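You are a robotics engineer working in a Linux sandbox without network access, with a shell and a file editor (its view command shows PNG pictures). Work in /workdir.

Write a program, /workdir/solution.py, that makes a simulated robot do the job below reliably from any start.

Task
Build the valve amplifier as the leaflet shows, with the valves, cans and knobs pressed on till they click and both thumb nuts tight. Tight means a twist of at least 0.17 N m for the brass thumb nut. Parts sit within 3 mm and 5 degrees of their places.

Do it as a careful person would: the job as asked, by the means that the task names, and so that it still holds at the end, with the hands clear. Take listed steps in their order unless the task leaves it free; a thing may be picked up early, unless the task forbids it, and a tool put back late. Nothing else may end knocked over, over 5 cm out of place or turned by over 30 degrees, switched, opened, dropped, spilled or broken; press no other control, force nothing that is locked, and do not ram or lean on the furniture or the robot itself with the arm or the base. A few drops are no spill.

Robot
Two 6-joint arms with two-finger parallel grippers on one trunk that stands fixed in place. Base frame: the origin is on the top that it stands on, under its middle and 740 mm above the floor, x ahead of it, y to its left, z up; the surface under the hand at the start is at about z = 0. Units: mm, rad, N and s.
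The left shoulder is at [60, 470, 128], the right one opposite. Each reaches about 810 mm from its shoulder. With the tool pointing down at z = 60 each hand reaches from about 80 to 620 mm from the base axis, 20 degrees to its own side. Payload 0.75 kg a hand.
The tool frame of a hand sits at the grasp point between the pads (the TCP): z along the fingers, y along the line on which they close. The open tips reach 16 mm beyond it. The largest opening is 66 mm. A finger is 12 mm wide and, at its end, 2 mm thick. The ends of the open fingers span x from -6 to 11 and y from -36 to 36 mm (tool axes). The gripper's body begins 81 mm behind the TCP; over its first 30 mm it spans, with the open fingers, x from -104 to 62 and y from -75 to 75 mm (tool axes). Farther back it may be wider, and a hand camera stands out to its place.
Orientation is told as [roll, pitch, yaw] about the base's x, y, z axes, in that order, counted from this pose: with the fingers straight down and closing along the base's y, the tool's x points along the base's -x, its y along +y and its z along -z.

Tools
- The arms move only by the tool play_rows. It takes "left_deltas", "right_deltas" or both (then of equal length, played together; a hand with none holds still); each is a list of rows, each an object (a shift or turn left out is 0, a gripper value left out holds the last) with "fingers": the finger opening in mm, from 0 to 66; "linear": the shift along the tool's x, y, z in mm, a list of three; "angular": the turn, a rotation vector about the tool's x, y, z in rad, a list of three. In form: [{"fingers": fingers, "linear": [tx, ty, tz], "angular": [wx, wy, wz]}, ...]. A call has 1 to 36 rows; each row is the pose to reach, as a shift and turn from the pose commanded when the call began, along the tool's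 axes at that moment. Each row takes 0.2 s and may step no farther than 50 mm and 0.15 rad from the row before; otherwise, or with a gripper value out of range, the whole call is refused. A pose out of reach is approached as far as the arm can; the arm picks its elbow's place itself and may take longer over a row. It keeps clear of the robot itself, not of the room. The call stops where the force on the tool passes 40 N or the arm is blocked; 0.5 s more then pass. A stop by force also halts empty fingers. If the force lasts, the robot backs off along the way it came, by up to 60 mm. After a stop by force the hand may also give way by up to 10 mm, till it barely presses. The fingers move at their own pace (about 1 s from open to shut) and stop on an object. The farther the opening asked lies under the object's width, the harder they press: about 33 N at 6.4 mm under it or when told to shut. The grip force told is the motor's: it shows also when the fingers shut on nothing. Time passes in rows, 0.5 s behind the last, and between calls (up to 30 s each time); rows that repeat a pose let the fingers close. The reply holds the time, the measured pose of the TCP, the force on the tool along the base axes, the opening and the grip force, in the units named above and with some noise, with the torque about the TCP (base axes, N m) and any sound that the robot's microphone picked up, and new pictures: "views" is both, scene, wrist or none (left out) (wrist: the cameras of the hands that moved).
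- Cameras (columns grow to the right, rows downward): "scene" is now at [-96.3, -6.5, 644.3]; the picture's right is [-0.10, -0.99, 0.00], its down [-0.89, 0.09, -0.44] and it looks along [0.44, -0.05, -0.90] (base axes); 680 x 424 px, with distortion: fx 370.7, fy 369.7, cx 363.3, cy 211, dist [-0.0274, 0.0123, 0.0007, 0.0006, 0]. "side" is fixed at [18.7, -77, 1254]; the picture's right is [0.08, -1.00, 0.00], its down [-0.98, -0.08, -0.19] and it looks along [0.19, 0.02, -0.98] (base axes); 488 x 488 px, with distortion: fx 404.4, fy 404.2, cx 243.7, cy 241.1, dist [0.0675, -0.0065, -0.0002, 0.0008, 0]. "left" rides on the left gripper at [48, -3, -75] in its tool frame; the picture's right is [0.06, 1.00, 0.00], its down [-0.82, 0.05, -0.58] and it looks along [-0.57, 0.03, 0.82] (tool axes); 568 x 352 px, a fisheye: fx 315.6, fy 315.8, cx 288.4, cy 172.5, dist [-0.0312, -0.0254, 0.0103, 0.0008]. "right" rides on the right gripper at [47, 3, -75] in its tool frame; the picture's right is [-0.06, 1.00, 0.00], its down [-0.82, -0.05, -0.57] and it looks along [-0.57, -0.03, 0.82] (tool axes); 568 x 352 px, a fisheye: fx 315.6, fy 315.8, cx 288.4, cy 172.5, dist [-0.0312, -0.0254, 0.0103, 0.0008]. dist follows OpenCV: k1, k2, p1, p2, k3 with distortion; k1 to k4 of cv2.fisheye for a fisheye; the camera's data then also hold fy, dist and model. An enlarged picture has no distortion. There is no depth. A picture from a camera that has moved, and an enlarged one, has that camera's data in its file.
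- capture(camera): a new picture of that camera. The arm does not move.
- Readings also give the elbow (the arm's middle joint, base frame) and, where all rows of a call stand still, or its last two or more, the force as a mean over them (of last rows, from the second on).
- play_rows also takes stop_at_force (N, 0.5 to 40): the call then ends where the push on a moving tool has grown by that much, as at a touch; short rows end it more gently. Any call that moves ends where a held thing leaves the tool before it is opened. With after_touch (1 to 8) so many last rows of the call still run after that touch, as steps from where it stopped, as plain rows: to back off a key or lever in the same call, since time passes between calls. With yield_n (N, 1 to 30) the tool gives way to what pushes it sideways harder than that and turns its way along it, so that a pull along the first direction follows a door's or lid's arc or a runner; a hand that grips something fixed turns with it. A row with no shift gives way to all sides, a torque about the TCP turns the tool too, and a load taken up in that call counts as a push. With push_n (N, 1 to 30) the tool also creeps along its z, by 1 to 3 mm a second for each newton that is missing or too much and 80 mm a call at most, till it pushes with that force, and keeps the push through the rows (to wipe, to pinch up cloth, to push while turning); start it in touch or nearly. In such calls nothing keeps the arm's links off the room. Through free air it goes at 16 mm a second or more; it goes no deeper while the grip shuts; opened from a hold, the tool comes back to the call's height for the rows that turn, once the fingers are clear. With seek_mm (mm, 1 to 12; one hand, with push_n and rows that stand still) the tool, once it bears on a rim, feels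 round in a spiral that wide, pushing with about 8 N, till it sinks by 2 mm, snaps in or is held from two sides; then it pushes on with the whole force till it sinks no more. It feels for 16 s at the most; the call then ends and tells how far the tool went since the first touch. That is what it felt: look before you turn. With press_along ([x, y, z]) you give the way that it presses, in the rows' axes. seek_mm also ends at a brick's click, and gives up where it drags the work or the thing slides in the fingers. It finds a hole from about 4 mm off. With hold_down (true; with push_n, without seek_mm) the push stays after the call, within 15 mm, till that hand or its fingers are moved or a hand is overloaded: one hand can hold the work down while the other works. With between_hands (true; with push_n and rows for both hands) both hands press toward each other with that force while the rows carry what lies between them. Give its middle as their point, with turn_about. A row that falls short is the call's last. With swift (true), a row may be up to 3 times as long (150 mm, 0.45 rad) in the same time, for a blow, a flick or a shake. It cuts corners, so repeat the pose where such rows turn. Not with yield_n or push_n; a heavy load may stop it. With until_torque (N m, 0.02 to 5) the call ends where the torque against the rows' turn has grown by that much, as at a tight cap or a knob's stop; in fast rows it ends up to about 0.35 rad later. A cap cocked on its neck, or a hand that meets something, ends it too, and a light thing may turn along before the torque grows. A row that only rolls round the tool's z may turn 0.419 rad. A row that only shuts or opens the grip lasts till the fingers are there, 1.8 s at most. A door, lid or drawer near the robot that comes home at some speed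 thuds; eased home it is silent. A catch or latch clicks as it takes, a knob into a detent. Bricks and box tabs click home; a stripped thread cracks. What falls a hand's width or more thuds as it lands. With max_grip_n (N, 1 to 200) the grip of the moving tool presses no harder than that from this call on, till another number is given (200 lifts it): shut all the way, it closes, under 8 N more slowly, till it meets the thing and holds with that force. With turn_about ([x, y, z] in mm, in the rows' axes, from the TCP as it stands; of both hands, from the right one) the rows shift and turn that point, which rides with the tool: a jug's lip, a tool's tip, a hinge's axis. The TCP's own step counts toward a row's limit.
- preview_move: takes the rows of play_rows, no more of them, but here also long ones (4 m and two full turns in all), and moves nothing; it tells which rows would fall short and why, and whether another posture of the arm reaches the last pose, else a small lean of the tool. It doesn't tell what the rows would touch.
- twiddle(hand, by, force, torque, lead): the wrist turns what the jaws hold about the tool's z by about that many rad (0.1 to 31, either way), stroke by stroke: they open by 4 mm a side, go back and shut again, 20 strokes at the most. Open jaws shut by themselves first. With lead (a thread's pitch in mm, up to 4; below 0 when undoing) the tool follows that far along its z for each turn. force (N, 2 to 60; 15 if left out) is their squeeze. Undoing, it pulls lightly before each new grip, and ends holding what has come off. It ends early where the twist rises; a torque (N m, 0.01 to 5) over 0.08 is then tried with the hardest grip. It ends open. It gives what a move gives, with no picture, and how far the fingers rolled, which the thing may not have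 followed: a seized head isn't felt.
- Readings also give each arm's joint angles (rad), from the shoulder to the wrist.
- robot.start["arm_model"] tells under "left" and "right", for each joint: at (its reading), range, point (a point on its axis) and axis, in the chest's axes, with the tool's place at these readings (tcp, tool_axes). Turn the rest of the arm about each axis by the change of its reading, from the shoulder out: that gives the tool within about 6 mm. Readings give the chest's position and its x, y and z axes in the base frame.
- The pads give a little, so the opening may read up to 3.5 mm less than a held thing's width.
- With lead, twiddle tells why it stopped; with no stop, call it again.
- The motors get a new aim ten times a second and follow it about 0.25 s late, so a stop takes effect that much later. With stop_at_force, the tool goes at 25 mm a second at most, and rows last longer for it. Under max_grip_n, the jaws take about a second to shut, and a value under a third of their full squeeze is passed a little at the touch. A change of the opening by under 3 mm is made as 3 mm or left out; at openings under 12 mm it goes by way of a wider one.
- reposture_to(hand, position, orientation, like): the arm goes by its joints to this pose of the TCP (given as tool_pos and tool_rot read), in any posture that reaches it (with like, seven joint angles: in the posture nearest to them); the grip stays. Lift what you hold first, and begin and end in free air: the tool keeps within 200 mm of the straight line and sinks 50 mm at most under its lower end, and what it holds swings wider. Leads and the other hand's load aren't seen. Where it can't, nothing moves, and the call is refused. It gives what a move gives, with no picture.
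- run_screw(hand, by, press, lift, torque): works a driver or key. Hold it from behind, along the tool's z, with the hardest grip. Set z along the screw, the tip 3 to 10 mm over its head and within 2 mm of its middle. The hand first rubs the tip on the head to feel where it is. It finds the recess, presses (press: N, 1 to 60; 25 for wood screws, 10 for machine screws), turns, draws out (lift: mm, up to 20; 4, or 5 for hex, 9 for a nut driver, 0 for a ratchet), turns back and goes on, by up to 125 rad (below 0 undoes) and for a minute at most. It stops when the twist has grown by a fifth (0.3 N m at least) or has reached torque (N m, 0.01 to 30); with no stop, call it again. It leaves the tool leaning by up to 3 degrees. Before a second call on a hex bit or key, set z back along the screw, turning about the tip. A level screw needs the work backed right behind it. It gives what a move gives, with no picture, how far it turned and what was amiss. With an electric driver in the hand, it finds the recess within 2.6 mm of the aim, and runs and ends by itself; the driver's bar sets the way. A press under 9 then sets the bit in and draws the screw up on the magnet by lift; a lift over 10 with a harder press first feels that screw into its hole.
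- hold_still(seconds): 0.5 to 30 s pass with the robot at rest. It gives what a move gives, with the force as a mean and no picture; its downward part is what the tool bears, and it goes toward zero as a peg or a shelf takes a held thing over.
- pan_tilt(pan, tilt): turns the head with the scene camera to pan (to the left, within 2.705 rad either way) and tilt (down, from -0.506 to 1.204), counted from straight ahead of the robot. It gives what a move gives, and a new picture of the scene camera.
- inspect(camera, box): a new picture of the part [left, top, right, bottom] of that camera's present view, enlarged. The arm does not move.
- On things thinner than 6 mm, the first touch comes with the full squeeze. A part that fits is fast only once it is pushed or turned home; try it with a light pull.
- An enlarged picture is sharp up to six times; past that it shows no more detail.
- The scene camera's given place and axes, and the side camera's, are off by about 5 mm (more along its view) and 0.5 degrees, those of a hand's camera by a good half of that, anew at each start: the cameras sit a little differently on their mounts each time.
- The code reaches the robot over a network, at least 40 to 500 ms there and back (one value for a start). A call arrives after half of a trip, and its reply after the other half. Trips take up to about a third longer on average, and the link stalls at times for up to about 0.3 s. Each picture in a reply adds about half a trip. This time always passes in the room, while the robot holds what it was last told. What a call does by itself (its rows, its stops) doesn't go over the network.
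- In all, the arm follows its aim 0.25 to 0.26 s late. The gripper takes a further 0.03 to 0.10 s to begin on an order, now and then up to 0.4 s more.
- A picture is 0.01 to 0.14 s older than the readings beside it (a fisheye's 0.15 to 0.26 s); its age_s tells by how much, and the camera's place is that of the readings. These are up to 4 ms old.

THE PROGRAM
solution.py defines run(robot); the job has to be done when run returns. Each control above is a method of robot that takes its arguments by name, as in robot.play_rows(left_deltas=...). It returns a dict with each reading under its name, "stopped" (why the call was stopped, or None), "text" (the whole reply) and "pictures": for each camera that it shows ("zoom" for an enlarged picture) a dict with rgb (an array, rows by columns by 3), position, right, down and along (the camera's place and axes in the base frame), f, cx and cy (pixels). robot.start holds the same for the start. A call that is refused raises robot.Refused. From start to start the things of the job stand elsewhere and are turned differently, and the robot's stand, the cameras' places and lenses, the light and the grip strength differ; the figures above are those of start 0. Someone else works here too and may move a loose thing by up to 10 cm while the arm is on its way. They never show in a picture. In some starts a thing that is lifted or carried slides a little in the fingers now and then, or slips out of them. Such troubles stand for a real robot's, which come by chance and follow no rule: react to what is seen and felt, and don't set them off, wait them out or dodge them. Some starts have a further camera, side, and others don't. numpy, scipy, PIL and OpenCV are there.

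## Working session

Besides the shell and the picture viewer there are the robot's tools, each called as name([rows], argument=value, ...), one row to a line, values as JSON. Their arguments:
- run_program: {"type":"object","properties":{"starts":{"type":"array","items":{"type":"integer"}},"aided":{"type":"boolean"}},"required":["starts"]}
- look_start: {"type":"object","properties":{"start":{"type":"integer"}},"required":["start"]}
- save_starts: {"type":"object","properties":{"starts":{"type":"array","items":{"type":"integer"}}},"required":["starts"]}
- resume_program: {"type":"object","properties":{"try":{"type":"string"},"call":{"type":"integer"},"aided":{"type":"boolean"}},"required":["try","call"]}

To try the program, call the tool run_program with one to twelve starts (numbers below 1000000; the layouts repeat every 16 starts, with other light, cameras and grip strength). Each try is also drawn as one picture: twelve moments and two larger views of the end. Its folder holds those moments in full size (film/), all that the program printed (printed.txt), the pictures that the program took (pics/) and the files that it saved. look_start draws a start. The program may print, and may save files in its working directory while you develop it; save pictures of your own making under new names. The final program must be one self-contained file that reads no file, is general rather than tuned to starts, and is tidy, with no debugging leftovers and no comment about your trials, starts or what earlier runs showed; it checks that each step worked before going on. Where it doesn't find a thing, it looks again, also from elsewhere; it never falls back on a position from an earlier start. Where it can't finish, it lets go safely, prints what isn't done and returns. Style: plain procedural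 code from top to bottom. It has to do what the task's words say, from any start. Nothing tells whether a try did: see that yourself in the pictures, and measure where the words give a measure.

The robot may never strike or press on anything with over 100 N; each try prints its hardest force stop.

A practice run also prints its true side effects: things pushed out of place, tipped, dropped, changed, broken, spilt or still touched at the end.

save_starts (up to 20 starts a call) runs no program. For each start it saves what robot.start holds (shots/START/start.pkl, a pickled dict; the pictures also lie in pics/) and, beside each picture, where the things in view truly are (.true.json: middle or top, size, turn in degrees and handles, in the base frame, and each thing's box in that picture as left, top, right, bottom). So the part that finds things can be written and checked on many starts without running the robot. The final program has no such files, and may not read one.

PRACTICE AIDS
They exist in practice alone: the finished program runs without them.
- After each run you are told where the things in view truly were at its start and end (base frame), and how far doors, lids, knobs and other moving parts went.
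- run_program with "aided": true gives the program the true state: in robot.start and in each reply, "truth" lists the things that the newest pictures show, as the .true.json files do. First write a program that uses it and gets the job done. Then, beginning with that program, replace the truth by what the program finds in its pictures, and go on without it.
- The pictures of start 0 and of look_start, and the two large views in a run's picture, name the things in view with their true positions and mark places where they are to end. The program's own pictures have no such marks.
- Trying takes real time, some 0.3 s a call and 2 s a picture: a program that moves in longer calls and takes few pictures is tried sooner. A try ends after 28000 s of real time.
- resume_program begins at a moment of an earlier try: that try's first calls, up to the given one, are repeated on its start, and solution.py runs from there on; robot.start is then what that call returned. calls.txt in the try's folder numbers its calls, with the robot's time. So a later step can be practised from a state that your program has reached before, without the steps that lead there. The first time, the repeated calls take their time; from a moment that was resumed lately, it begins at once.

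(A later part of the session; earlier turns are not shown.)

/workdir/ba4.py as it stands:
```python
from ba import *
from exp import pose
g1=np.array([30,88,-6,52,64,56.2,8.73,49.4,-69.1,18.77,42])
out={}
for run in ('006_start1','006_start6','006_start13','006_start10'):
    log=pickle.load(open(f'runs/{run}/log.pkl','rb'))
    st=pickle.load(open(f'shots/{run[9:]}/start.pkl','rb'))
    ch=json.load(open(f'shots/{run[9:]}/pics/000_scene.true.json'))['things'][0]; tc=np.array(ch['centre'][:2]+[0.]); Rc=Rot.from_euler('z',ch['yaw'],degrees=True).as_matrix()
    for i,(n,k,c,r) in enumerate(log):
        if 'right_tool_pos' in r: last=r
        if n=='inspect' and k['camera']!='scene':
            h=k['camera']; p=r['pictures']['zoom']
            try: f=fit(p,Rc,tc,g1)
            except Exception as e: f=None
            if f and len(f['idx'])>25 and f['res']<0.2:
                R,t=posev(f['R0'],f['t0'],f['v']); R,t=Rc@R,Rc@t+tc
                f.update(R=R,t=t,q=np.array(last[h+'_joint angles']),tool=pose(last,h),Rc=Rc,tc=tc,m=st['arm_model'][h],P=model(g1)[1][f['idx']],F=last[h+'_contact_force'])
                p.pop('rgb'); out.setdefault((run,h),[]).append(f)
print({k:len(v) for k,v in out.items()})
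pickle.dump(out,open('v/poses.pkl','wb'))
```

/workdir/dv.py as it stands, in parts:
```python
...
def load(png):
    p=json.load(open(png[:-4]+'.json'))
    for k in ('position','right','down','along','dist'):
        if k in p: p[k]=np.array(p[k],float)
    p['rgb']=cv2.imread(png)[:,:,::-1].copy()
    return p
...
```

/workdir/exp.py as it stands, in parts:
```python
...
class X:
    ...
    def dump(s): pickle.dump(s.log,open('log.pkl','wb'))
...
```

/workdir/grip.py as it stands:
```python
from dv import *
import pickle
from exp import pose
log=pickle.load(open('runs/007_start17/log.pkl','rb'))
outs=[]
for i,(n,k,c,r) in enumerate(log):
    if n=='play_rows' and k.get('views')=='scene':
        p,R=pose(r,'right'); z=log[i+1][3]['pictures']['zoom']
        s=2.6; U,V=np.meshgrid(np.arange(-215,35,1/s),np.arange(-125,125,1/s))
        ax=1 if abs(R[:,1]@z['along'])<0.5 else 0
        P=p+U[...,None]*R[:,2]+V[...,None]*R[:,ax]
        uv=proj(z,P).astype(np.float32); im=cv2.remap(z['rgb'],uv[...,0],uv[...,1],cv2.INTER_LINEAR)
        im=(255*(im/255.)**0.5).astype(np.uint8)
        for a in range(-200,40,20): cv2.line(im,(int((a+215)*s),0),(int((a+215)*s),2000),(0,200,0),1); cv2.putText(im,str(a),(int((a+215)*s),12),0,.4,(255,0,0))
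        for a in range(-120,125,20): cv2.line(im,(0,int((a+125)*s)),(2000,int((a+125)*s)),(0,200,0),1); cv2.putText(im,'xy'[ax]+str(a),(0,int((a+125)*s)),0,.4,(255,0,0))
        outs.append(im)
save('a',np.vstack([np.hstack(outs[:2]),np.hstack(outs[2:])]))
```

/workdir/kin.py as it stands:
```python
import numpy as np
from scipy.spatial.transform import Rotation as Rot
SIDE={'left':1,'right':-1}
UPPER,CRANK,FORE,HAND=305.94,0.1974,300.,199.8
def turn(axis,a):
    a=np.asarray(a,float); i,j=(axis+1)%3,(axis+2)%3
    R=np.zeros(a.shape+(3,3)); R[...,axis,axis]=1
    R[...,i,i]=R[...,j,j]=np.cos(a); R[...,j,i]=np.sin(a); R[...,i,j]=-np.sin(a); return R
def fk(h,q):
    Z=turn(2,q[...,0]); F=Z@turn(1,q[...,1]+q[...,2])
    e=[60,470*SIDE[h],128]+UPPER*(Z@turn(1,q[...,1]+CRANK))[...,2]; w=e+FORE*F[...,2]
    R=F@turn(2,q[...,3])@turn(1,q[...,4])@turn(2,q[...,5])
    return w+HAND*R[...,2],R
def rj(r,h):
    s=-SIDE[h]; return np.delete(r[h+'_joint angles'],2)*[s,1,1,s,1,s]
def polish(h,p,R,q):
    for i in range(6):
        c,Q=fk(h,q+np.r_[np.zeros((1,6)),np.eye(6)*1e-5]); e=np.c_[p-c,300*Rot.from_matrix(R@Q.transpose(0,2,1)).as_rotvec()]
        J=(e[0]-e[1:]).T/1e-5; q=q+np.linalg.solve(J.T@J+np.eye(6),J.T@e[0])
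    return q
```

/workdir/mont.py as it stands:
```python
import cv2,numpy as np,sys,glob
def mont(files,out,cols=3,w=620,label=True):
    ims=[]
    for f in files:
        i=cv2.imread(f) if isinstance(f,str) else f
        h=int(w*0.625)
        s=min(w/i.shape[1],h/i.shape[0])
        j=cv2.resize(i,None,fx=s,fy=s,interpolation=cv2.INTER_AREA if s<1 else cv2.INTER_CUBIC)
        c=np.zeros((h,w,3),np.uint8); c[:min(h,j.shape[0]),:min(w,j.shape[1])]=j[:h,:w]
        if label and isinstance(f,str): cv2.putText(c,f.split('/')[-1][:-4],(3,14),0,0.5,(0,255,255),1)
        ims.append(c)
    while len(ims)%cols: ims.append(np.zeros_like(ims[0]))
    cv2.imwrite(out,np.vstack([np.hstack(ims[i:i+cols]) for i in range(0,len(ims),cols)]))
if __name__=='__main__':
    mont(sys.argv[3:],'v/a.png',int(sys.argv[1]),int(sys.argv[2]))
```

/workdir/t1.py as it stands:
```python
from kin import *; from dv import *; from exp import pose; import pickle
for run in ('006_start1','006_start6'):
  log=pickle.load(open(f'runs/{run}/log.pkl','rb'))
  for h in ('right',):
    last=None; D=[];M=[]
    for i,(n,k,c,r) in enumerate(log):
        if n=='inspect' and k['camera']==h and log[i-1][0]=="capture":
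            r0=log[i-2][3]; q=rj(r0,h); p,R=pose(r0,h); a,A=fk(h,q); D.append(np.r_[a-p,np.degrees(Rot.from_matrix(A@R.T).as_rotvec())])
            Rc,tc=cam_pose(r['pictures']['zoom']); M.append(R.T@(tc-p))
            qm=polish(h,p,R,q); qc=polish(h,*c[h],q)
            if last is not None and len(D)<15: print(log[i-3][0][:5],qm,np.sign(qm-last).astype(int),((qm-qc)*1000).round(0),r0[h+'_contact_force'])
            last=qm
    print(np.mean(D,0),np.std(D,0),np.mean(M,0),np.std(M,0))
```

View /workdir/v/a.png

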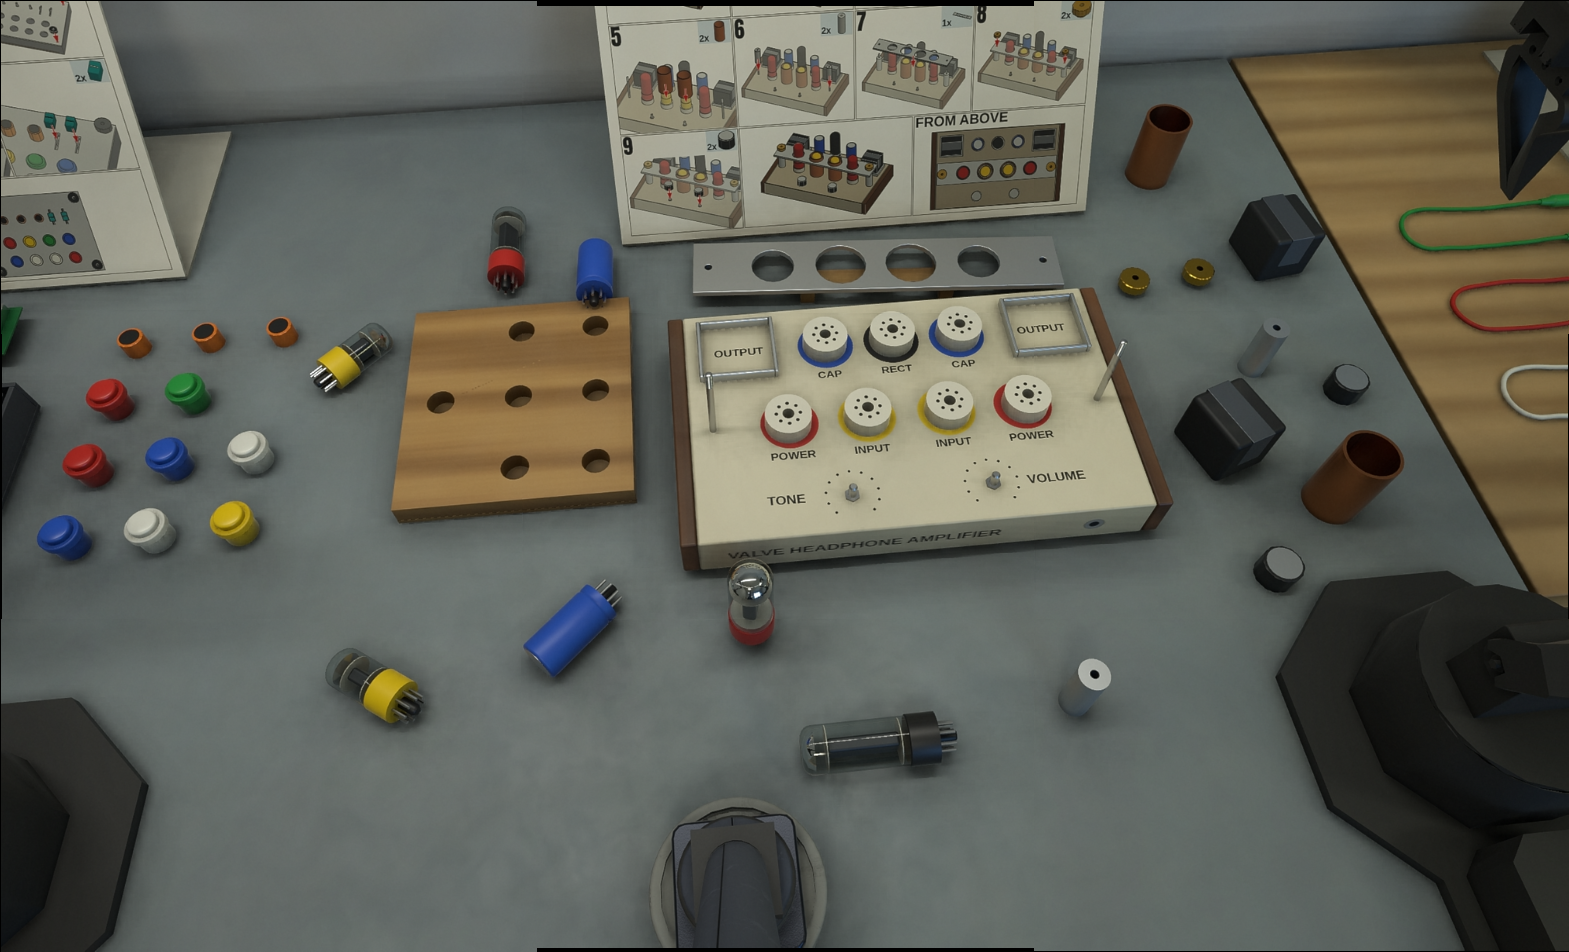

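```bash
cd /workdir && mkdir -p src old && mv ba2.py ba3.py ba4.py ba5.py ba6.py grip.py t1.py kin.py old/ && cat > src/10_head.py <<'E'
"""Builds the valve amplifier with two soft arms.

The cameras and both arms are first calibrated against the dots on the chassis. Then each part
is found, picked, measured in the hand, put in its place and checked, in the leaflet's order.

Lengths are in mm and angles in rad. A pose is a 4 x 4 matrix. A part's own frame has its origin
in the middle of its lower end and z pointing up along it.
"""
from types import SimpleNamespace as Record

import cv2
import numpy as np
from scipy import ndimage
from scipy.optimize import least_squares
from scipy.spatial.transform import Rotation

# All that the program has found out so far; run() fills it.
S = Record()


class Trouble(Exception):
    """An attempt that did not work; the text says why."""


E
cat > src/20_geometry.py <<'E'
# ---------------------------------------------------------------- geometry

X, Y, Z = range(3)


def shift(x=0.0, y=0.0, z=0.0):
    offset = np.stack(np.broadcast_arrays(x, y, z), -1)
    pose = np.tile(np.eye(4), offset.shape[:-1] + (1, 1))
    pose[..., :3, 3] = offset
    return pose


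def turn(axis, angle):
    i, j = (axis + 1) % 3, (axis + 2) % 3
    pose = np.tile(np.eye(4), np.shape(angle) + (1, 1))
    pose[..., i, i] = pose[..., j, j] = np.cos(angle)
    pose[..., j, i] = np.sin(angle)
    pose[..., i, j] = -np.sin(angle)
    return pose


def frame(axes, origin):
    pose = np.eye(4)
    pose[:3, :3], pose[:3, 3] = axes, origin
    return pose


def from_vector(v):
    """The pose for a shift (first three numbers) and a rotation vector (last three)."""
    return frame(cv2.Rodrigues(np.array(v[3:], float))[0], v[:3])


def to_vector(pose):
    return np.concatenate([pose[..., :3, 3], Rotation.from_matrix(pose[..., :3, :3]).as_rotvec()], -1)


def inverse(pose):
    return np.linalg.inv(pose)


def apply(pose, points):
    """Points given in the frame of a pose (or of several), in the outer frame."""
    points = np.asarray(points, float)
    origin = pose[..., :3, 3] if points.ndim == 1 else pose[..., None, :3, 3]
    return points @ np.swapaxes(pose[..., :3, :3], -1, -2) + origin


def length(v):
    return np.linalg.norm(v, axis=-1)


def unit(v):
    return v / np.maximum(length(v), 1e-9)[..., None]


def wrap(angle):
    return (angle + np.pi) % (2 * np.pi) - np.pi


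def heading(v):
    return np.arctan2(v[..., 1], v[..., 0])


def circle(radius, z, angles):
    return np.stack(np.broadcast_arrays(radius * np.cos(angles), radius * np.sin(angles), z), -1)


def around(count):
    return np.arange(count) * 2 * np.pi / count


def between(a, b, shares):
    """Poses on the straight way from a to b."""
    step = to_vector(inverse(a) @ b)
    return np.array([a @ from_vector(step * share) for share in shares])


E
cat > src/30_arm.py <<'E'
# ---------------------------------------------------------------- the arms

LEFT, RIGHT = "left", "right"
SHOULDER = {LEFT: (60, 470, 128), RIGHT: (60, -470, 128)}
UPPER_ARM, CRANK, FOREARM, WRIST_TO_TCP = 305.94, 0.1974, 300.0, 199.8
LOWEST = np.array([-2.6, -1.5, 0.42, -2.3, 0.3, -2.98])  # clear of the stops and of singular postures
HIGHEST = np.array([2.6, 1.17, 2.95, 2.3, 2.14, 2.98])
PARKED = np.array([0.0, -0.6, 1.85, 0.0, 1.85, 0.0])
DOWN = turn(Y, np.pi)
# Friction leaves a joint short of its aim, so a fine move comes from this side in every joint.
RUN_UP = np.array([0.012, 0.04, 0.02, 0.016, -0.016, 0.012])
USUAL_LAG = np.array([0.0035, -0.002, 0.001, 0.005, -0.005, 0.004])


def links(hand, q):
    """The frames of the elbow, the wrist and the tool for these joint angles."""
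    elbow = shift(*SHOULDER[hand]) @ turn(Z, q[..., 0]) @ turn(Y, q[..., 1] + CRANK) @ shift(z=UPPER_ARM)
    wrist = elbow @ turn(Y, q[..., 2] - CRANK) @ shift(z=FOREARM)
    tool = wrist @ turn(Z, q[..., 3]) @ turn(Y, q[..., 4]) @ turn(Z, q[..., 5]) @ shift(z=WRIST_TO_TCP)
    return elbow, wrist, tool


def solve_joints(hand, pose):
    """Joint angles for a tool pose, elbow up; NaN where it is too far."""
    centre = pose[..., :3, 3] - WRIST_TO_TCP * pose[..., :3, 2] - SHOULDER[hand]
    far = length(centre)
    with np.errstate(invalid="ignore"):
        bend = np.arccos((far ** 2 - UPPER_ARM ** 2 - FOREARM ** 2) / (2 * UPPER_ARM * FOREARM))
    lean = np.arccos(centre[..., 2] / far) - np.arctan2(FOREARM * np.sin(bend), UPPER_ARM + FOREARM * np.cos(bend))
    rest = turn(Y, -lean - bend) @ turn(Z, -heading(centre)) @ pose
    return np.stack([heading(centre), lean - CRANK, bend + CRANK, np.arctan2(rest[..., 1, 2], rest[..., 0, 2]),
                     np.arccos(np.clip(rest[..., 2, 2], -1, 1)), np.arctan2(rest[..., 2, 1], -rest[..., 2, 0])], -1)


def tool_pose(hand, motors):
    """Where the tool truly is at these motor readings."""
    arm = S.arms[hand]
    return arm.base @ links(hand, motors + arm.offsets)[2]


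def motors_for(hand, pose):
    arm = S.arms[hand]
    return wrap(solve_joints(hand, inverse(arm.base) @ pose) - arm.offsets)


def joint_room(motors):
    """How far the nearest joint is from its limit; below zero where the pose is out of reach."""
    return np.nan_to_num(np.minimum(motors - LOWEST, HIGHEST - motors).min(-1), nan=-1.0)


def read_pose(hand):
    axes = Rotation.from_euler("xyz", S.now[hand + "_tool_rot"]).as_matrix()
    return frame(axes @ DOWN[:3, :3], S.now[hand + "_tool_pos"])


def motors_now(hand):
    return solve_joints(hand, read_pose(hand))


def tool_now(hand):
    return tool_pose(hand, motors_now(hand))


def opening(hand):
    return S.now[hand + "_gripper_width"]


def act(name, **arguments):
    """One call to the robot; keeps its readings."""
    try:
        reply = getattr(S.robot, name)(**arguments)
    except S.robot.Refused as refusal:
        raise Trouble(f"the robot refused a call: {refusal}") from None
    if "left_tool_pos" in reply:
        S.now = reply
    return reply


def play(hand, aims, fingers=None, **options):
    """One call of rows; aims are poses as the motors read them."""
    arm = S.arms[hand]
    rows = [{"linear": v[:3].tolist(), "angular": v[3:].tolist()} for v in to_vector(inverse(arm.aim) @ aims)]
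    if fingers is not None:
        rows[0]["fingers"] = float(fingers)
    reply = act("play_rows", **{hand + "_deltas": rows}, **options)
    arm.aim = aims[-1]
    if reply["stopped"] or "push_n" in options:
        arm.aim, arm.aim_known = read_pose(hand), False
    return reply


def follow(hand, waypoints, step=45.0, **options):
    """Go by the joints through these motor angles, about `step` mm a row."""
    path, last = [], solve_joints(hand, S.arms[hand].aim)
    for goal in waypoints:
        fine = links(hand, np.linspace(last, goal, 13))[2]
        moves = to_vector(inverse(fine[:-1]) @ fine[1:])
        count = 12 * max(length(moves[:, :3]).max() / step, length(moves[:, 3:]).max() / 0.14)
        path += list(np.linspace(last, goal, int(count) + 2)[1:])
        last = goal
    for first in range(0, len(path), 36):
        reply = play(hand, links(hand, np.array(path[first:first + 36]))[2], **options)
        if reply["stopped"]:
            break
    return reply


def reset_aim(hand):
    """After a stop or a push the commanded pose is unknown; in free air, command a known one."""
    arm = S.arms[hand]
    if not arm.aim_known:
        pose = read_pose(hand) @ shift(z=-6)
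        angles = Rotation.from_matrix((pose @ DOWN)[:3, :3]).as_euler("xyz")
        act("reposture_to", hand=hand, position=pose[:3, 3].tolist(), orientation=angles.tolist(),
            like=list(S.now[hand + "_joint angles"]))
        arm.aim, arm.aim_known = pose, True


def set_fingers(hand, width, **options):
    return play(hand, S.arms[hand].aim[None], fingers=width, **options)


def slide(hand, start, end, step=12.0, **options):
    """Move the tool's aim as from one true pose to another, in a straight line."""
    count = int(max(length(end[:3, 3] - start[:3, 3]) / step, length(to_vector(inverse(start) @ end)[3:]) / 0.12)) + 1
    motors = motors_for(hand, between(start, end, np.linspace(0, 1, count + 1)))
    if np.isnan(motors).any():
        raise Trouble("a straight move is out of reach")
    return follow(hand, solve_joints(hand, S.arms[hand].aim) + motors[1:] - motors[0], 48.0, **options)


def settle(hand, pose, within=0.7):
    """Bring the tool exactly to a pose in free air, learning how far each joint lags."""
    arm, goal = S.arms[hand], motors_for(hand, pose)
    if joint_room(goal) < -0.05:
        raise Trouble("the place is out of reach")
    for _ in range(4):
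        aim = goal + arm.lag
        if follow(hand, [aim - RUN_UP, aim - RUN_UP, aim - 0.4 * RUN_UP, aim - 0.1 * RUN_UP, aim, aim])["stopped"]:
            raise Trouble("the hand met something on its way")
        arm.lag = np.clip(arm.lag + 0.8 * (goal - motors_now(hand)), USUAL_LAG - 0.02, USUAL_LAG + 0.02)
        if length(tool_now(hand)[:3, 3] - pose[:3, 3]) < within:
            break


E
cat > src/40_camera.py <<'E'
# ---------------------------------------------------------------- cameras

SCENE = "scene"


def given_pose(picture):
    u, _, v = np.linalg.svd(np.column_stack([picture["right"], picture["down"], picture["along"]]))
    return frame(u @ v, picture["position"])


def camera_pose(camera, given=None):
    """The true pose of a camera: now, or when it was said to be at `given`."""
    if camera == SCENE:
        return S.scene_pose
    arm = S.arms[camera]
    motors = motors_now(camera) if given is None else solve_joints(camera, given @ inverse(arm.given_mount))
    return tool_pose(camera, motors) @ arm.mount


def raw_pixels(camera, rays):
    """Where rays in a camera's frame fall in its plain, distorted picture."""
    lens = S.robot.start["pictures"][camera]
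    off_axis = np.maximum(length(rays[:, :2]), 1e-9)
    angle = np.arctan2(off_axis, rays[:, 2])
    radius = angle if lens.get("model") == "fisheye" else np.tan(np.minimum(angle, 1.05))
    radius = radius * (1 + lens["dist"][0] * radius ** 2 + lens["dist"][1] * radius ** 4)
    return rays[:, :2] * (lens["f"] * radius / off_axis)[:, None] + (lens["cx"], lens["cy"])


def box_round(camera, points):
    """The part of a camera's picture that holds these points."""
    pixels = raw_pixels(camera, apply(inverse(camera_pose(camera)), points))
    size = S.robot.start["pictures"][camera]["rgb"].shape[1::-1]
    return np.clip(pixels.min(0), 0, size), np.clip(pixels.max(0), 0, size)


def enlarge(camera, low, high):
    if (high - low).min() < 8:
        raise Trouble(f"the place is out of the {camera} camera's view")
    box = [int(v) for v in (*np.floor(low), *np.ceil(high))]
    picture = act("inspect", camera=camera, box=box)["pictures"]["zoom"]
    given = given_pose(picture)
    return Record(camera=camera, rgb=picture["rgb"], f=picture["f"], centre=np.array([picture["cx"], picture["cy"]]),
                  given=given, pose=camera_pose(camera, given))


def look(camera, points):
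    """An enlarged picture that shows these points."""
    return enlarge(camera, *box_round(camera, np.asarray(points, float)))


def panorama(points, tiles=3, f=1000.0):
    """One sharp picture from the scene camera, put together from enlarged ones."""
    low, high = box_round(SCENE, np.asarray(points, float))
    size = (high - low) / tiles
    parts = [enlarge(SCENE, np.maximum(low + size * cell - 2, low), np.minimum(low + size * np.add(cell, 1) + 2, high))
             for cell in np.ndindex(tiles, tiles)]
    corners = np.array([(np.array([(0, 0), p.rgb.shape[1::-1]]) - p.centre) * f / p.f for p in parts]).reshape(-1, 2)
    centre = -np.floor(corners.min(0))
    width, height = np.ceil(corners.max(0) + centre).astype(int)
    rgb = np.zeros((height, width, 3), np.uint8)
    for part in parts:
        scale = f / part.f
        matrix = np.column_stack([scale * np.eye(2), centre - scale * part.centre])
        warped = cv2.warpAffine(part.rgb, matrix, (width, height))
        shown = cv2.warpAffine(np.uint8(part.rgb.any(-1)), matrix, (width, height), flags=cv2.INTER_NEAREST)
        inside = cv2.erode(shown, np.ones((3, 3))) > 0
        rgb[inside] = warped[inside]
    return Record(camera=SCENE, rgb=rgb, f=f, centre=centre, given=parts[0].given, pose=S.scene_pose)


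def project(view, points, pose=None):
    local = apply(inverse(view.pose if pose is None else pose), points)
    return view.f * local[..., :2] / np.maximum(local[..., 2:], 1.0) + view.centre


def on_level(view, pixels, z):
    """The points at height z that these pixels show."""
    flat = (np.asarray(pixels, float) - view.centre) / view.f
    rays = np.concatenate([flat, np.ones_like(flat[..., :1])], -1) @ view.pose[:3, :3].T
    return view.pose[:3, 3] + rays * ((z - view.pose[2, 3]) / np.minimum(rays[..., 2:], -1e-3))


def pixels_per_mm(view, point):
    return view.f / max(apply(inverse(view.pose), point)[2], 1.0)


def cube(centre, half):
    return np.asarray(centre, float) + np.multiply(half, 2 * np.array(list(np.ndindex(2, 2, 2))) - 1)


E
cat > src/50_calibrate.py <<'E'
# ---------------------------------------------------------------- the chassis and calibration

# The chassis's frame lies on the table under its middle, x along it and y towards its back.
PLATE_Z, SOCKET_Z = 40.0, 54.2
SOCKETS = np.array([(x, -6, SOCKET_Z) for x in (-88, -30, 30, 88)] + [(x, 64, SOCKET_Z) for x in (-52, 0, 52)])
PIN_HOLES = np.concatenate([socket + circle(8.73, 0, around(8)) for socket in SOCKETS])
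DIAL_DOTS = np.concatenate([circle(18.77, PLATE_Z, np.radians(np.linspace(-45, 225, 11))) + (x, -69.1, 0)
                            for x in (-49.4, 49.4)])
DOTS = np.concatenate([PIN_HOLES, DIAL_DOTS])


def dark_spots(view, scale):
    """Round dark spots on a light ground, as rows of column, row and diameter in mm."""
    grey = view.rgb.astype(np.float32).mean(-1)
    kernel = cv2.getStructuringElement(cv2.MORPH_ELLIPSE, (int(14 * scale) | 1,) * 2)
    ground = cv2.morphologyEx(cv2.GaussianBlur(grey, (0, 0), 0.7), cv2.MORPH_CLOSE, kernel)
    depth = 1 - grey / np.maximum(ground, 1)
    labels, _ = ndimage.label((depth > 0.28) & (ground > 0.5 * np.percentile(grey, 95)))
    spots = []
    for label, box in enumerate(ndimage.find_objects(labels), 1):
        box = tuple(slice(max(0, side.start - 2), side.stop + 2) for side in box)
        inside = labels[box] == label
        area = inside.sum()
        if area < 3:
            continue
        narrow, wide = np.linalg.eigvalsh(np.cov(np.nonzero(inside)) + np.eye(2) / 12)
        if wide < 4 * narrow and (area < 12 or area > 0.85 * 4 * np.pi * np.sqrt(narrow * wide)):
            row, column = ndimage.center_of_mass(np.clip(depth[box] - 0.12, 0, 0.3) * ndimage.binary_dilation(inside))
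            spots.append((column + box[1].start, row + box[0].start, 2 * np.sqrt(area / np.pi) / scale))
    return np.array(spots).reshape(-1, 3)


def match_sockets(view, spots):
    """The chassis's pose as this view has it, and which spots are which sockets' bores."""
    bores = spots[(spots[:, 2] > 5) & (spots[:, 2] < 14), :2]
    seen = on_level(view, bores, SOCKET_Z) @ (1, 1j, 0)
    pattern = SOCKETS @ (1, 1j, 0)
    best = (4.2, None)
    for a, b in ((0, 3), (0, 6), (3, 4), (1, 6), (2, 4)):
        factors = (seen[:, None] - seen) / (pattern[a] - pattern[b])
        for i, j in zip(*np.nonzero(abs(abs(factors) - 1) < 0.2)):
            placed = seen[j] + factors[i, j] * (pattern - pattern[b])
            gaps = abs(placed[:, None] - seen)
            score = np.exp(-(gaps.min(1) / 9) ** 2).sum()
            if score > best[0]:
                best = (score, (gaps, seen[j] - factors[i, j] * pattern[b], np.angle(factors[i, j])))
    if best[1] is None:
        raise Trouble("the chassis's sockets were not seen")
    gaps, middle, yaw = best[1]
    near = gaps.min(1) < 9
    return shift(middle.real, middle.imag) @ turn(Z, yaw), SOCKETS[near], bores[gaps.argmin(1)[near]]


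def sight_chassis(view):
    """The camera's true pose, from the dots on the empty chassis, with the dots and their pixels."""
    scale = pixels_per_mm(view, apply(S.chassis, SOCKETS.mean(0)))
    spots = dark_spots(view, scale)
    _, points, pixels = match_sockets(view, spots)
    small = spots[spots[:, 2] < 5, :2]
    change = np.zeros(6)

    def misses(v):
        seen = project(view, apply(S.chassis, points), view.pose @ from_vector(v))
        return np.concatenate([(seen - pixels).ravel() / 0.3, v[:3] / 20, v[3:] / 0.08])

    for allowed in (2.5, 1.5, 0.7, None):
        change = least_squares(misses, change, loss="soft_l1", x_scale="jac").x
        if allowed is None:
            return view.pose @ from_vector(change), apply(S.chassis, points), pixels
        gaps = length(project(view, apply(S.chassis, DOTS), view.pose @ from_vector(change))[:, None] - small)
        near = gaps.min(1, initial=np.inf) < allowed * scale
        if near.sum() < 25:
            raise Trouble("too few of the chassis's dots were seen")
        points, pixels = DOTS[near], small[gaps.argmin(1)[near]]


# How far the joints' zeros, the arm's base and the camera's mount may be off.
ERROR_SIZES = np.array([0.07] * 6 + [10, 10, 5, 0.01, 0.01, 0.001] + [3, 3, 3, 0.005, 0.005, 0.005])


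def set_errors(hand, errors):
    arm = S.arms[hand]
    arm.offsets = errors[:6]
    arm.base = shift(*SHOULDER[hand]) @ from_vector(errors[6:12]) @ inverse(shift(*SHOULDER[hand]))
    arm.mount = arm.given_mount @ from_vector(errors[12:])


def fit_arm(hand, sightings):
    """Fit the arm's errors to its camera's views of the chassis; gives the typical miss in mm."""
    def misses(scaled):
        set_errors(hand, scaled * ERROR_SIZES)
        return np.concatenate([(project(view, points, camera_pose(hand, view.given)) - pixels).ravel()
                               / pixels_per_mm(view, points[0]) / 0.15 for view, points, pixels in sightings] + [scaled])

    result = least_squares(misses, np.zeros(len(ERROR_SIZES)), diff_step=1e-4, max_nfev=15)
    return 0.15 * np.sqrt(np.mean(misses(result.x) ** 2))


def calibration_postures(hand, count):
    """Postures, high above the table, whose views of the chassis tell most about the arm's errors."""
    random = np.random.default_rng(0)
    middle = apply(S.chassis, (0, 0, SOCKET_Z))
    tries = 4000
    cameras = (shift(*middle) @ turn(Z, random.uniform(-np.pi, np.pi, tries)) @ turn(Y, random.uniform(0, 0.9, tries))
               @ shift(z=random.uniform(220, 450, tries)) @ DOWN @ turn(Z, random.uniform(-np.pi, np.pi, tries))
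               @ turn(X, -0.17))
    tools = cameras @ inverse(S.arms[hand].mount)
    postures = motors_for(hand, tools)
    body = apply(tools, cube((-20, 0, -60), (85, 75, 80)))
    safe = (body[..., 2].min(1) > 170) & (body[..., 0].max(1) < 500) & (length(body[..., :2]).min(1) > 170)
    postures = postures[safe & (joint_room(postures) > 0.08) & (abs(postures[:, 3]) < 1.4)][:150]
    marks = apply(S.chassis, SOCKETS)

    def directions(errors):
        set_errors(hand, errors)
        local = apply(inverse(tool_pose(hand, postures) @ S.arms[hand].mount), marks)
        return (local[..., :2] / local[..., 2:]).reshape(len(postures), -1) / 2e-4

    slopes = np.stack([directions(e) - directions(-e) for e in np.diag(ERROR_SIZES * 0.01)], -1) / 0.02
    set_errors(hand, 0 * ERROR_SIZES)
    gains, known, chosen = np.swapaxes(slopes, 1, 2) @ slopes, np.eye(len(ERROR_SIZES)), []
    for _ in range(min(count, len(postures))):
        chosen.append(np.linalg.slogdet(known + gains)[1].argmax())
        known, gains[chosen[-1]] = known + gains[chosen[-1]], 0
    return sorted(postures[chosen], key=lambda q: q[5])


def calibrate_arm(hand):
    sightings, miss = [], np.inf
    for posture in calibration_postures(hand, 9):
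        try:
            travel(hand, posture)
            view = look(hand, apply(S.chassis, cube((0, -5, 47), (125, 105, 7))))
            sightings.append((view, *sight_chassis(view)[1:]))
        except Trouble:
            continue
        S.arms[hand].mount_readings.append(inverse(read_pose(hand)) @ view.given)
        S.arms[hand].given_mount = from_vector(to_vector(np.array(S.arms[hand].mount_readings)).mean(0))
        miss = fit_arm(hand, sightings)
    park(hand)
    note("calibrated", hand, len(sightings), miss, np.degrees(S.arms[hand].offsets), to_vector(S.arms[hand].base))  # dev
    if len(sightings) < 6 or miss > 0.5:
        raise Trouble(f"the {hand} arm could not be calibrated")


def calibrate():
    """Find the chassis, then bring the scene camera and both arms into line with it."""
    S.scene_pose = given_pose(act("pan_tilt", pan=-0.1, tilt=0.98)["pictures"][SCENE])
    view = panorama(WORK_AREA)
    S.chassis = match_sockets(view, dark_spots(view, pixels_per_mm(view, (300, -100, 50))))[0]
    view = look(SCENE, apply(S.chassis, cube((0, -5, 47), (110, 95, 7))))
    S.scene_pose = sight_chassis(view)[0]
    for hand in (RIGHT, LEFT):
        calibrate_arm(hand)


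E
cat > src/60_tmp.py <<'E'
WORK_AREA = [(20, -480, 0), (20, 380, 0), (720, -600, 60), (720, 420, 60), (150, -560, 60), (150, 420, 60)]


def travel(hand, goal):
    reset_aim(hand)
    here = solve_joints(hand, S.arms[hand].aim)
    for lift in (0, 0.1, 0.2, 0.35, 0.5):
        way = np.array([here, here, goal, goal]) - np.outer([0, lift, lift, 0], np.eye(6)[1])
        body = apply(tool_pose(hand, np.linspace(way[1], way[2], 15)), cube((-20, 0, -60), (85, 75, 80)))[..., 2].min(1)
        if body.min() > min(body[0], body[-1], 170) - 1 and (lift or min(body[0], body[-1]) > 140): break
    return follow(hand, list(way[1:] if lift else way[2:]) + [goal])


def park(hand):
    travel(hand, PARKED)


def wake(robot):
    S.robot, S.now = robot, robot.start
    S.arms = {}
    for hand in (LEFT, RIGHT):
        mount = inverse(read_pose(hand)) @ given_pose(robot.start["pictures"][hand])
        S.arms[hand] = Record(aim=read_pose(hand), aim_known=False, lag=USUAL_LAG, given_mount=mount, mount_readings=[mount])
        set_errors(hand, 0 * ERROR_SIZES)
E
cat > build.py <<'E'
import glob,sys,re
text=''.join(open(f).read() for f in sorted(glob.glob('/workdir/src/*.py')))
open('/workdir/amp.py','w').write(text)
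if 'final' in sys.argv:
    open('/workdir/solution.py','w').write(''.join(l for l in text.splitlines(True) if not l.rstrip().endswith('# dev')).rstrip()+'\n')
E
cat > dev.py <<'E'
"""dev wrapper: logging, state snapshots"""
import sys,pickle,time,copy,numpy as np,cv2,re,traceback
sys.path.insert(0,'/workdir')
import amp
from amp import S
np.set_printoptions(precision=2,suppress=True,linewidth=220)
N=[0]; LOG=[None]; T0=time.time()
def fmt(a): return '%.2f'%a if isinstance(a,(float,np.floating)) else str(a)
def note(*a):
    if LOG[0] is None: print(*map(fmt,a)); return
    LOG[0].write('[%d %.0fs] '%(N[0],S.now['clock'])+' '.join(map(fmt,a))+'\n'); LOG[0].flush()
amp.note=note
READ=re.compile(r'^(clock|left_|right_|chest|head pan|truth)')
def extra(r): return ' | '.join(l for l in r['text'].split('\n') if not READ.match(l))
class Wrap:
    def __init__(s,robot,start=None): s.r=robot; s.start=start or robot.start; s.Refused=robot.Refused; s.f=open('acts.txt','w'); s.truth=robot.start.get('truth')
    def __getattr__(s,name):
        def call(**k):
            try: r=getattr(s.r,name)(**k)
            except s.r.Refused as e: s.f.write(f'REFUSED {name} {e}\n'); s.f.flush(); raise
            N[0]+=1
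            if r.get('truth'): s.truth=r['truth']
            h=k.get('hand') or ('left' if 'left_deltas' in k else 'right')
            kk={a:(len(b) if 'deltas' in a else b) for a,b in k.items() if a not in('position','orientation','like')}
            if h+'_deltas' in k and 'fingers' in k[h+'_deltas'][0]: kk['fingers']=round(k[h+'_deltas'][0]['fingers'],1)
            t=f"{N[0]} {name} {kk}"
            if h+'_tool_pos' in r: t+=f" t={r['clock']} p={r[h+'_tool_pos']} F={r[h+'_contact_force']} w={r[h+'_gripper_width']} g={r[h+'_gripper_force']} stop={r['stopped']} {extra(r)}"
            s.f.write(t+'\n'); s.f.flush()
            return r
        return call
def begin(robot):
    LOG[0]=open('log.txt','w'); return Wrap(robot)
def strip(r): return {k:v for k,v in r.items() if k!='pictures'}
def snap(name):
    d={k:v for k,v in vars(S).items() if k!='robot'}; d['now']=strip(d['now'])
    pickle.dump((N[0],d,S.robot.start),open(f'{name}.pkl','wb')); note('snapshot',name,N[0])
def restore(path,robot=None):
    N[0],d,start=pickle.load(open(path,'rb')); vars(S).update(d)
    if robot: LOG[0]=open('log.txt','w'); S.robot=Wrap(robot,start)
    else: S.robot=amp.Record(start=start)
def keep(name,obj): pickle.dump(obj,open(name+'.pkl','wb'))
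E
cat > solution.py <<'E'
import sys; sys.path.insert(0,'/workdir')
from dev import *; from amp import *
def run(robot):
    wake(begin(robot))
    for h in (LEFT,RIGHT): park(h)
    calibrate(); note('chassis',to_vector(S.chassis),time.time()-T0); snap('cal')
    views={'pan':panorama(WORK_AREA)}
    # wrist views of every part
    for t in robot.start['truth']+S.robot.truth:
        key=(t['name'],round(t['centre'][0]/5),round(t['centre'][1]/5))
        if key in views or 'chassis' in t['name']: continue
        c=np.array(t['centre'],float); h=LEFT if c[1]>0 else RIGHT; views[key]=[t]
        az=heading(np.subtract(SHOULDER[h],c))
        for da,tilt in ((0,0.2),(0.7,0.8),(-0.7,0.8)):
            cam=shift(*c)@turn(Z,az+da)@turn(Y,tilt)@shift(z=250)@DOWN@turn(Z,np.pi/2)@turn(X,-0.15)
            for roll in (0,0.8,-0.8,1.6,-1.6,3.1):
                T=cam@turn(Z,roll)@inverse(S.arms[h].mount); q=motors_for(h,T)
                b=apply(T,cube((-20,0,-60),(85,75,80)))
                if joint_room(q)>0 and b[:,2].min()>60 and b[:,0].max()<540 and length(b[:,:2]).min()>130: break
            else: continue
            try:
                travel(h,q); views[key].append(look(h,cube(c,np.array([1,1,.2])*max(t['size'])*0.5)))
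            except Trouble as e: note(e)
        park(h)
    keep('views',views); print(time.time()-T0)
E
python3 build.py && python3 -c "
from dev import *; from amp import *
import pickle
st=pickle.load(open('shots/3/start.pkl','rb'))
wake(Record(start=st))
for h in (LEFT,RIGHT):
    print(motors_now(h),st[h+'_joint angles'],tool_pose(h,PARKED)[:3,3],to_vector(S.arms[h].mount))
    S.chassis=shift(315,-100)@turn(Z,-np.pi/2)
    t=time.time(); P=np.array(calibration_postures(h,9)); print(np.c_[P,tool_pose(h,P)[:,:3,3]],time.time()-t)
"
```

```text
[-1.1   0.65  0.58  0.    1.92 -1.1 ] [1.103, 0.656, 0.0, 0.578, 0.002, 1.925, 1.101] [233.13 470.   304.45] [ 46.81  -3.43 -75.63  -0.49  -0.46   1.46]
[[ -0.99   0.71   0.51  -0.4    1.54  -2.26 320.14 -68.73 247.65]
 [ -0.59   0.34   1.25  -1.02   1.32  -1.84 387.9   53.04 281.62]
 [ -1.06   0.07   1.57  -0.41   1.    -1.03 235.89  19.48 242.49]
 [ -0.47   0.06   1.65  -0.96   1.52  -0.17 314.58 157.16 268.93]
 [ -1.23   0.47   0.87   0.17   1.64   0.31 264.3   -0.72 240.65]
 [ -1.06   0.37   1.13  -0.05   1.4    0.52 299.16  17.68 215.03]
 [ -1.06  -0.17   1.87   0.16   0.75   1.31 292.14 101.91 243.49]
 [ -0.92   0.68   0.52  -0.14   1.72   1.51 375.04   9.83 242.08]
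 [ -0.63  -0.28   1.97  -0.69   0.7    2.85 344.84 160.85 276.94]] 0.023572683334350586
[ 0.16  0.03  1.45 -0.    1.67  0.16] [0.164, 0.037, 0.0, 1.445, 0.0, 1.674, 0.162] [ 233.13 -470.    304.45] [ 48.4    3.14 -75.03  -0.47  -0.5    1.58]
[[   0.18   -0.33    1.97    0.66    1.17   -2.89  360.37 -300.18  261.79]
 [   1.88   -0.8     2.19   -0.97    1.31   -2.05  152.26 -238.44  335.7 ]
 [   1.03    0.47    0.93   -0.25    1.78   -2.04  346.51  -84.7   223.61]
 [   0.71    0.36    1.15    0.15    1.64   -2.02  389.69 -146.72  208.17]
 [   0.09   -0.46    2.08    0.73    1.64   -0.25  245.42 -319.66  261.7 ]
 [   1.04    0.07    1.56    0.05    1.4     0.94  255.09 -118.75  204.38]
 [   0.67   -0.93    2.28    0.57    1.11    1.25  160.79 -265.45  294.58]
 [   0.01   -0.14    1.88    1.08    1.56    1.56  359.81 -291.97  288.7 ]
 [   1.13    0.59    0.67   -0.03    1.94    2.01  271.62  -27.29  236.57]] 0.02577948570251465
```

run_program(starts=[33,38], aided=true)

```text
start 33: the program ran to its end; ended at 311 s after 145 calls; force stops 0; side effects: none; picture: runs/009_start33/film.png
truly, at the start (base frame, mm): amplifier chassis middle [315.0, -150.0, 57.0], turned -90.0 degrees; valve guard middle [478.0, -157.0, 19.0], turned -94.0 degrees; output transformer middle [283.0, -392.0, 25.0], turned 19.0 degrees; valve shield middle [583.0, -433.0, 33.0], turned 173.0 degrees; guard spacer middle [99.0, -230.0, 26.0], turned -61.0 degrees; output transformer middle [470.0, -503.0, 25.0], turned -172.0 degrees; valve shield middle [229.0, -460.0, 33.0], turned -176.0 degrees; guard spacer middle [354.0, -446.0, 26.0], turned 21.0 degrees; rectifier valve middle [80.0, -95.0, 16.0], turned 90.0 degrees; capacitor can middle [179.0, 96.0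, 15.0], turned -47.0 degrees; capacitor can middle [488.0, 82.0, 20.0], turned -4.0 degrees; input valve middle [148.0, 227.0, 14.0], turned 138.0 degrees; input valve middle [425.0, 280.0, 15.0], turned -110.0 degrees; power valve middle [169.0, -22.0, 45.0], turned 164.0 degrees; power valve middle [531.0, 159.0, 15.0], turned 89.0 degrees; brass thumb nut middle [447.0, -376.0, 7.0], turned -110.0 degrees
truly, at the end (base frame, mm): amplifier chassis middle [315.0, -150.0, 57.0], turned -90.0 degrees; valve guard middle [478.0, -157.0, 19.0], turned -94.0 degrees; output transformer middle [283.0, -392.0, 25.0], turned 19.0 degrees; valve shield middle [583.0, -433.0, 33.0], turned 173.0 degrees; guard spacer middle [99.0, -230.0, 26.0], turned -61.0 degrees; output transformer middle [470.0, -503.0, 25.0], turned -172.0 degrees; valve shield middle [229.0, -460.0, 33.0], turned -176.0 degrees; guard spacer middle [354.0, -446.0, 26.0], turned 21.0 degrees; rectifier valve middle [80.0, -95.0, 16.0], turned 90.0 degrees; capacitor can middle [179.0, 96.0, 15.0], turned -47.0 degrees; capacitor can middle [488.0, 82.0, 20.0], turned -4.0 degrees; input valve middle [148.0, 227.0, 14.0], turned 138.0 degrees; input valve middle [425.0, 280.0, 15.0], turned -110.0 degrees; power valve middle [169.0, -22.0, 45.0], turned 164.0 degrees; power valve middle [531.0, 159.0, 15.0], turned 89.0 degrees; brass thumb nut middle [447.0, -376.0, 7.0], turned -110.0 degrees
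130.34308314323425

start 38: the program ran to its end; ended at 311 s after 147 calls; force stops 0; side effects: none; picture: runs/009_start38/film.png
truly, at the start (base frame, mm): amplifier chassis middle [315.0, -100.0, 57.0], turned -90.0 degrees; valve guard middle [475.0, -70.0, 19.0], turned -89.0 degrees; output transformer middle [469.0, -341.0, 25.0], turned 42.0 degrees; valve shield middle [326.0, -352.0, 33.0], turned 139.0 degrees; guard spacer middle [455.0, -423.0, 26.0], turned 20.0 degrees; output transformer middle [492.0, -492.0, 25.0], turned -44.0 degrees; valve shield middle [299.0, -424.0, 33.0], turned 164.0 degrees; guard spacer middle [397.0, -431.0, 26.0], turned -90.0 degrees; rectifier valve middle [376.0, 327.0, 16.0], turned 11.0 degrees; capacitor can middle [372.0, 128.0, 43.0], turned 178.0 degrees; capacitor can middle [213.0, 263.0, 15.0], turned 98.0 degrees; input valve middle [508.0, 296.0, 15.0], turned -164.0 degrees; input valve middle [113.0, 93.0, 15.0], turned -117.0 degrees; power valve middle [194.0, 146.0, 15.0], turned 102.0 degrees; power valve middle [565.0, 150.0, 15.0], turned -44.0 degrees; brass thumb nut middle [618.0, -407.0, 7.0], turned 3.0 degrees
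truly, at the end (base frame, mm): amplifier chassis middle [315.0, -100.0, 57.0], turned -90.0 degrees; valve guard middle [475.0, -70.0, 19.0], turned -89.0 degrees; output transformer middle [469.0, -341.0, 25.0], turned 42.0 degrees; valve shield middle [326.0, -352.0, 33.0], turned 139.0 degrees; guard spacer middle [455.0, -423.0, 26.0], turned 20.0 degrees; output transformer middle [492.0, -492.0, 25.0], turned -44.0 degrees; valve shield middle [299.0, -424.0, 33.0], turned 164.0 degrees; guard spacer middle [397.0, -431.0, 26.0], turned -90.0 degrees; rectifier valve middle [376.0, 327.0, 16.0], turned 11.0 degrees; capacitor can middle [372.0, 128.0, 43.0], turned 178.0 degrees; capacitor can middle [213.0, 263.0, 15.0], turned 98.0 degrees; input valve middle [508.0, 296.0, 15.0], turned -164.0 degrees; input valve middle [113.0, 93.0, 15.0], turned -117.0 degrees; power valve middle [194.0, 146.0, 15.0], turned 102.0 degrees; power valve middle [565.0, 150.0, 15.0], turned -44.0 degrees; brass thumb nut middle [618.0, -407.0, 7.0], turned 3.0 degrees
126.2220048904419
```

```bash
cd /workdir && cat runs/009_start3*/log.txt; sed -n 1,6p runs/009_start33/acts.txt | cut -c1-260; python3 - <<'E'
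import pickle,cv2,numpy as np
from mont import mont
V=pickle.load(open('runs/009_start33/views.pkl','rb'))
ims=[];seen=set()
for k,v in V.items():
    if k=='pan' or k[0] in seen: continue
    seen.add(k[0]); ims+=[cv2.resize(w.rgb[...,::-1],(380,380),interpolation=cv2.INTER_AREA) for w in v[1:3]]
while len(ims)%5: ims.append(ims[0]*0)
cv2.imwrite('v/a.png',np.vstack([np.hstack(ims[i:i+5]) for i in range(0,len(ims),5)]))
E
```

```text
[34 58s] calibrated right 9 0.18 [ 0.09 -0.09  0.23 -0.37  0.72  2.33] [18.48  2.97 -5.22  0.   -0.    0.  ]
[53 97s] calibrated left 9 0.16 [ 0.99  0.55  0.39 -2.18 -0.99 -0.7 ] [11.37  0.47 -3.3  -0.   -0.01  0.  ]
[53 97s] chassis [ 327.91 -149.02    0.     -0.     -0.     -1.57] 51.33
[53 97s] snapshot cal 53
[34 54s] calibrated right 9 0.20 [ 0.72  0.03  0.08 -0.71  1.64  0.53] [13.72 -9.45 -6.49 -0.   -0.   -0.  ]
[53 91s] calibrated left 9 0.11 [ 0.75  0.   -0.11 -0.83  0.81 -2.91] [ 1.42 -7.86 -4.66 -0.    0.    0.  ]
[53 91s] chassis [ 317.64 -107.03    0.      0.      0.     -1.56] 46.13
[53 91s] snapshot cal 53
1 reposture_to {'hand': 'left'} t=0.8 p=[395.2, 470.1, 262.6] F=[-3.5, 1.0, -2.7] w=66.0 g=0.1 stop=None 
2 play_rows {'left_deltas': 6} t=2.7 p=[237.5, 469.0, 301.7] F=[2.7, -0.4, 2.4] w=66.0 g=0.1 stop=None left joints allow a turn about the tool's z of: [2.967, -2.967]
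3 reposture_to {'hand': 'right'} t=3.6 p=[375.4, -425.2, 268.2] F=[-2.9, -0.5, -2.0] w=66.0 g=0.1 stop=None 
4 play_rows {'right_deltas': 6} t=5.4 p=[234.4, -469.1, 302.0] F=[2.6, 0.9, 1.3] w=66.0 g=0.0 stop=None right joints allow a turn about the tool's z of: [2.967, -2.967]
5 pan_tilt {'pan': -0.1, 'tilt': 0.98} t=6.6 p=[234.2, -469.1, 301.8] F=[3.0, 0.6, 1.6] w=66.0 g=0.0 stop=None 
6 inspect {'camera': 'scene', 'box': [124, 84, 292, 186]}
```

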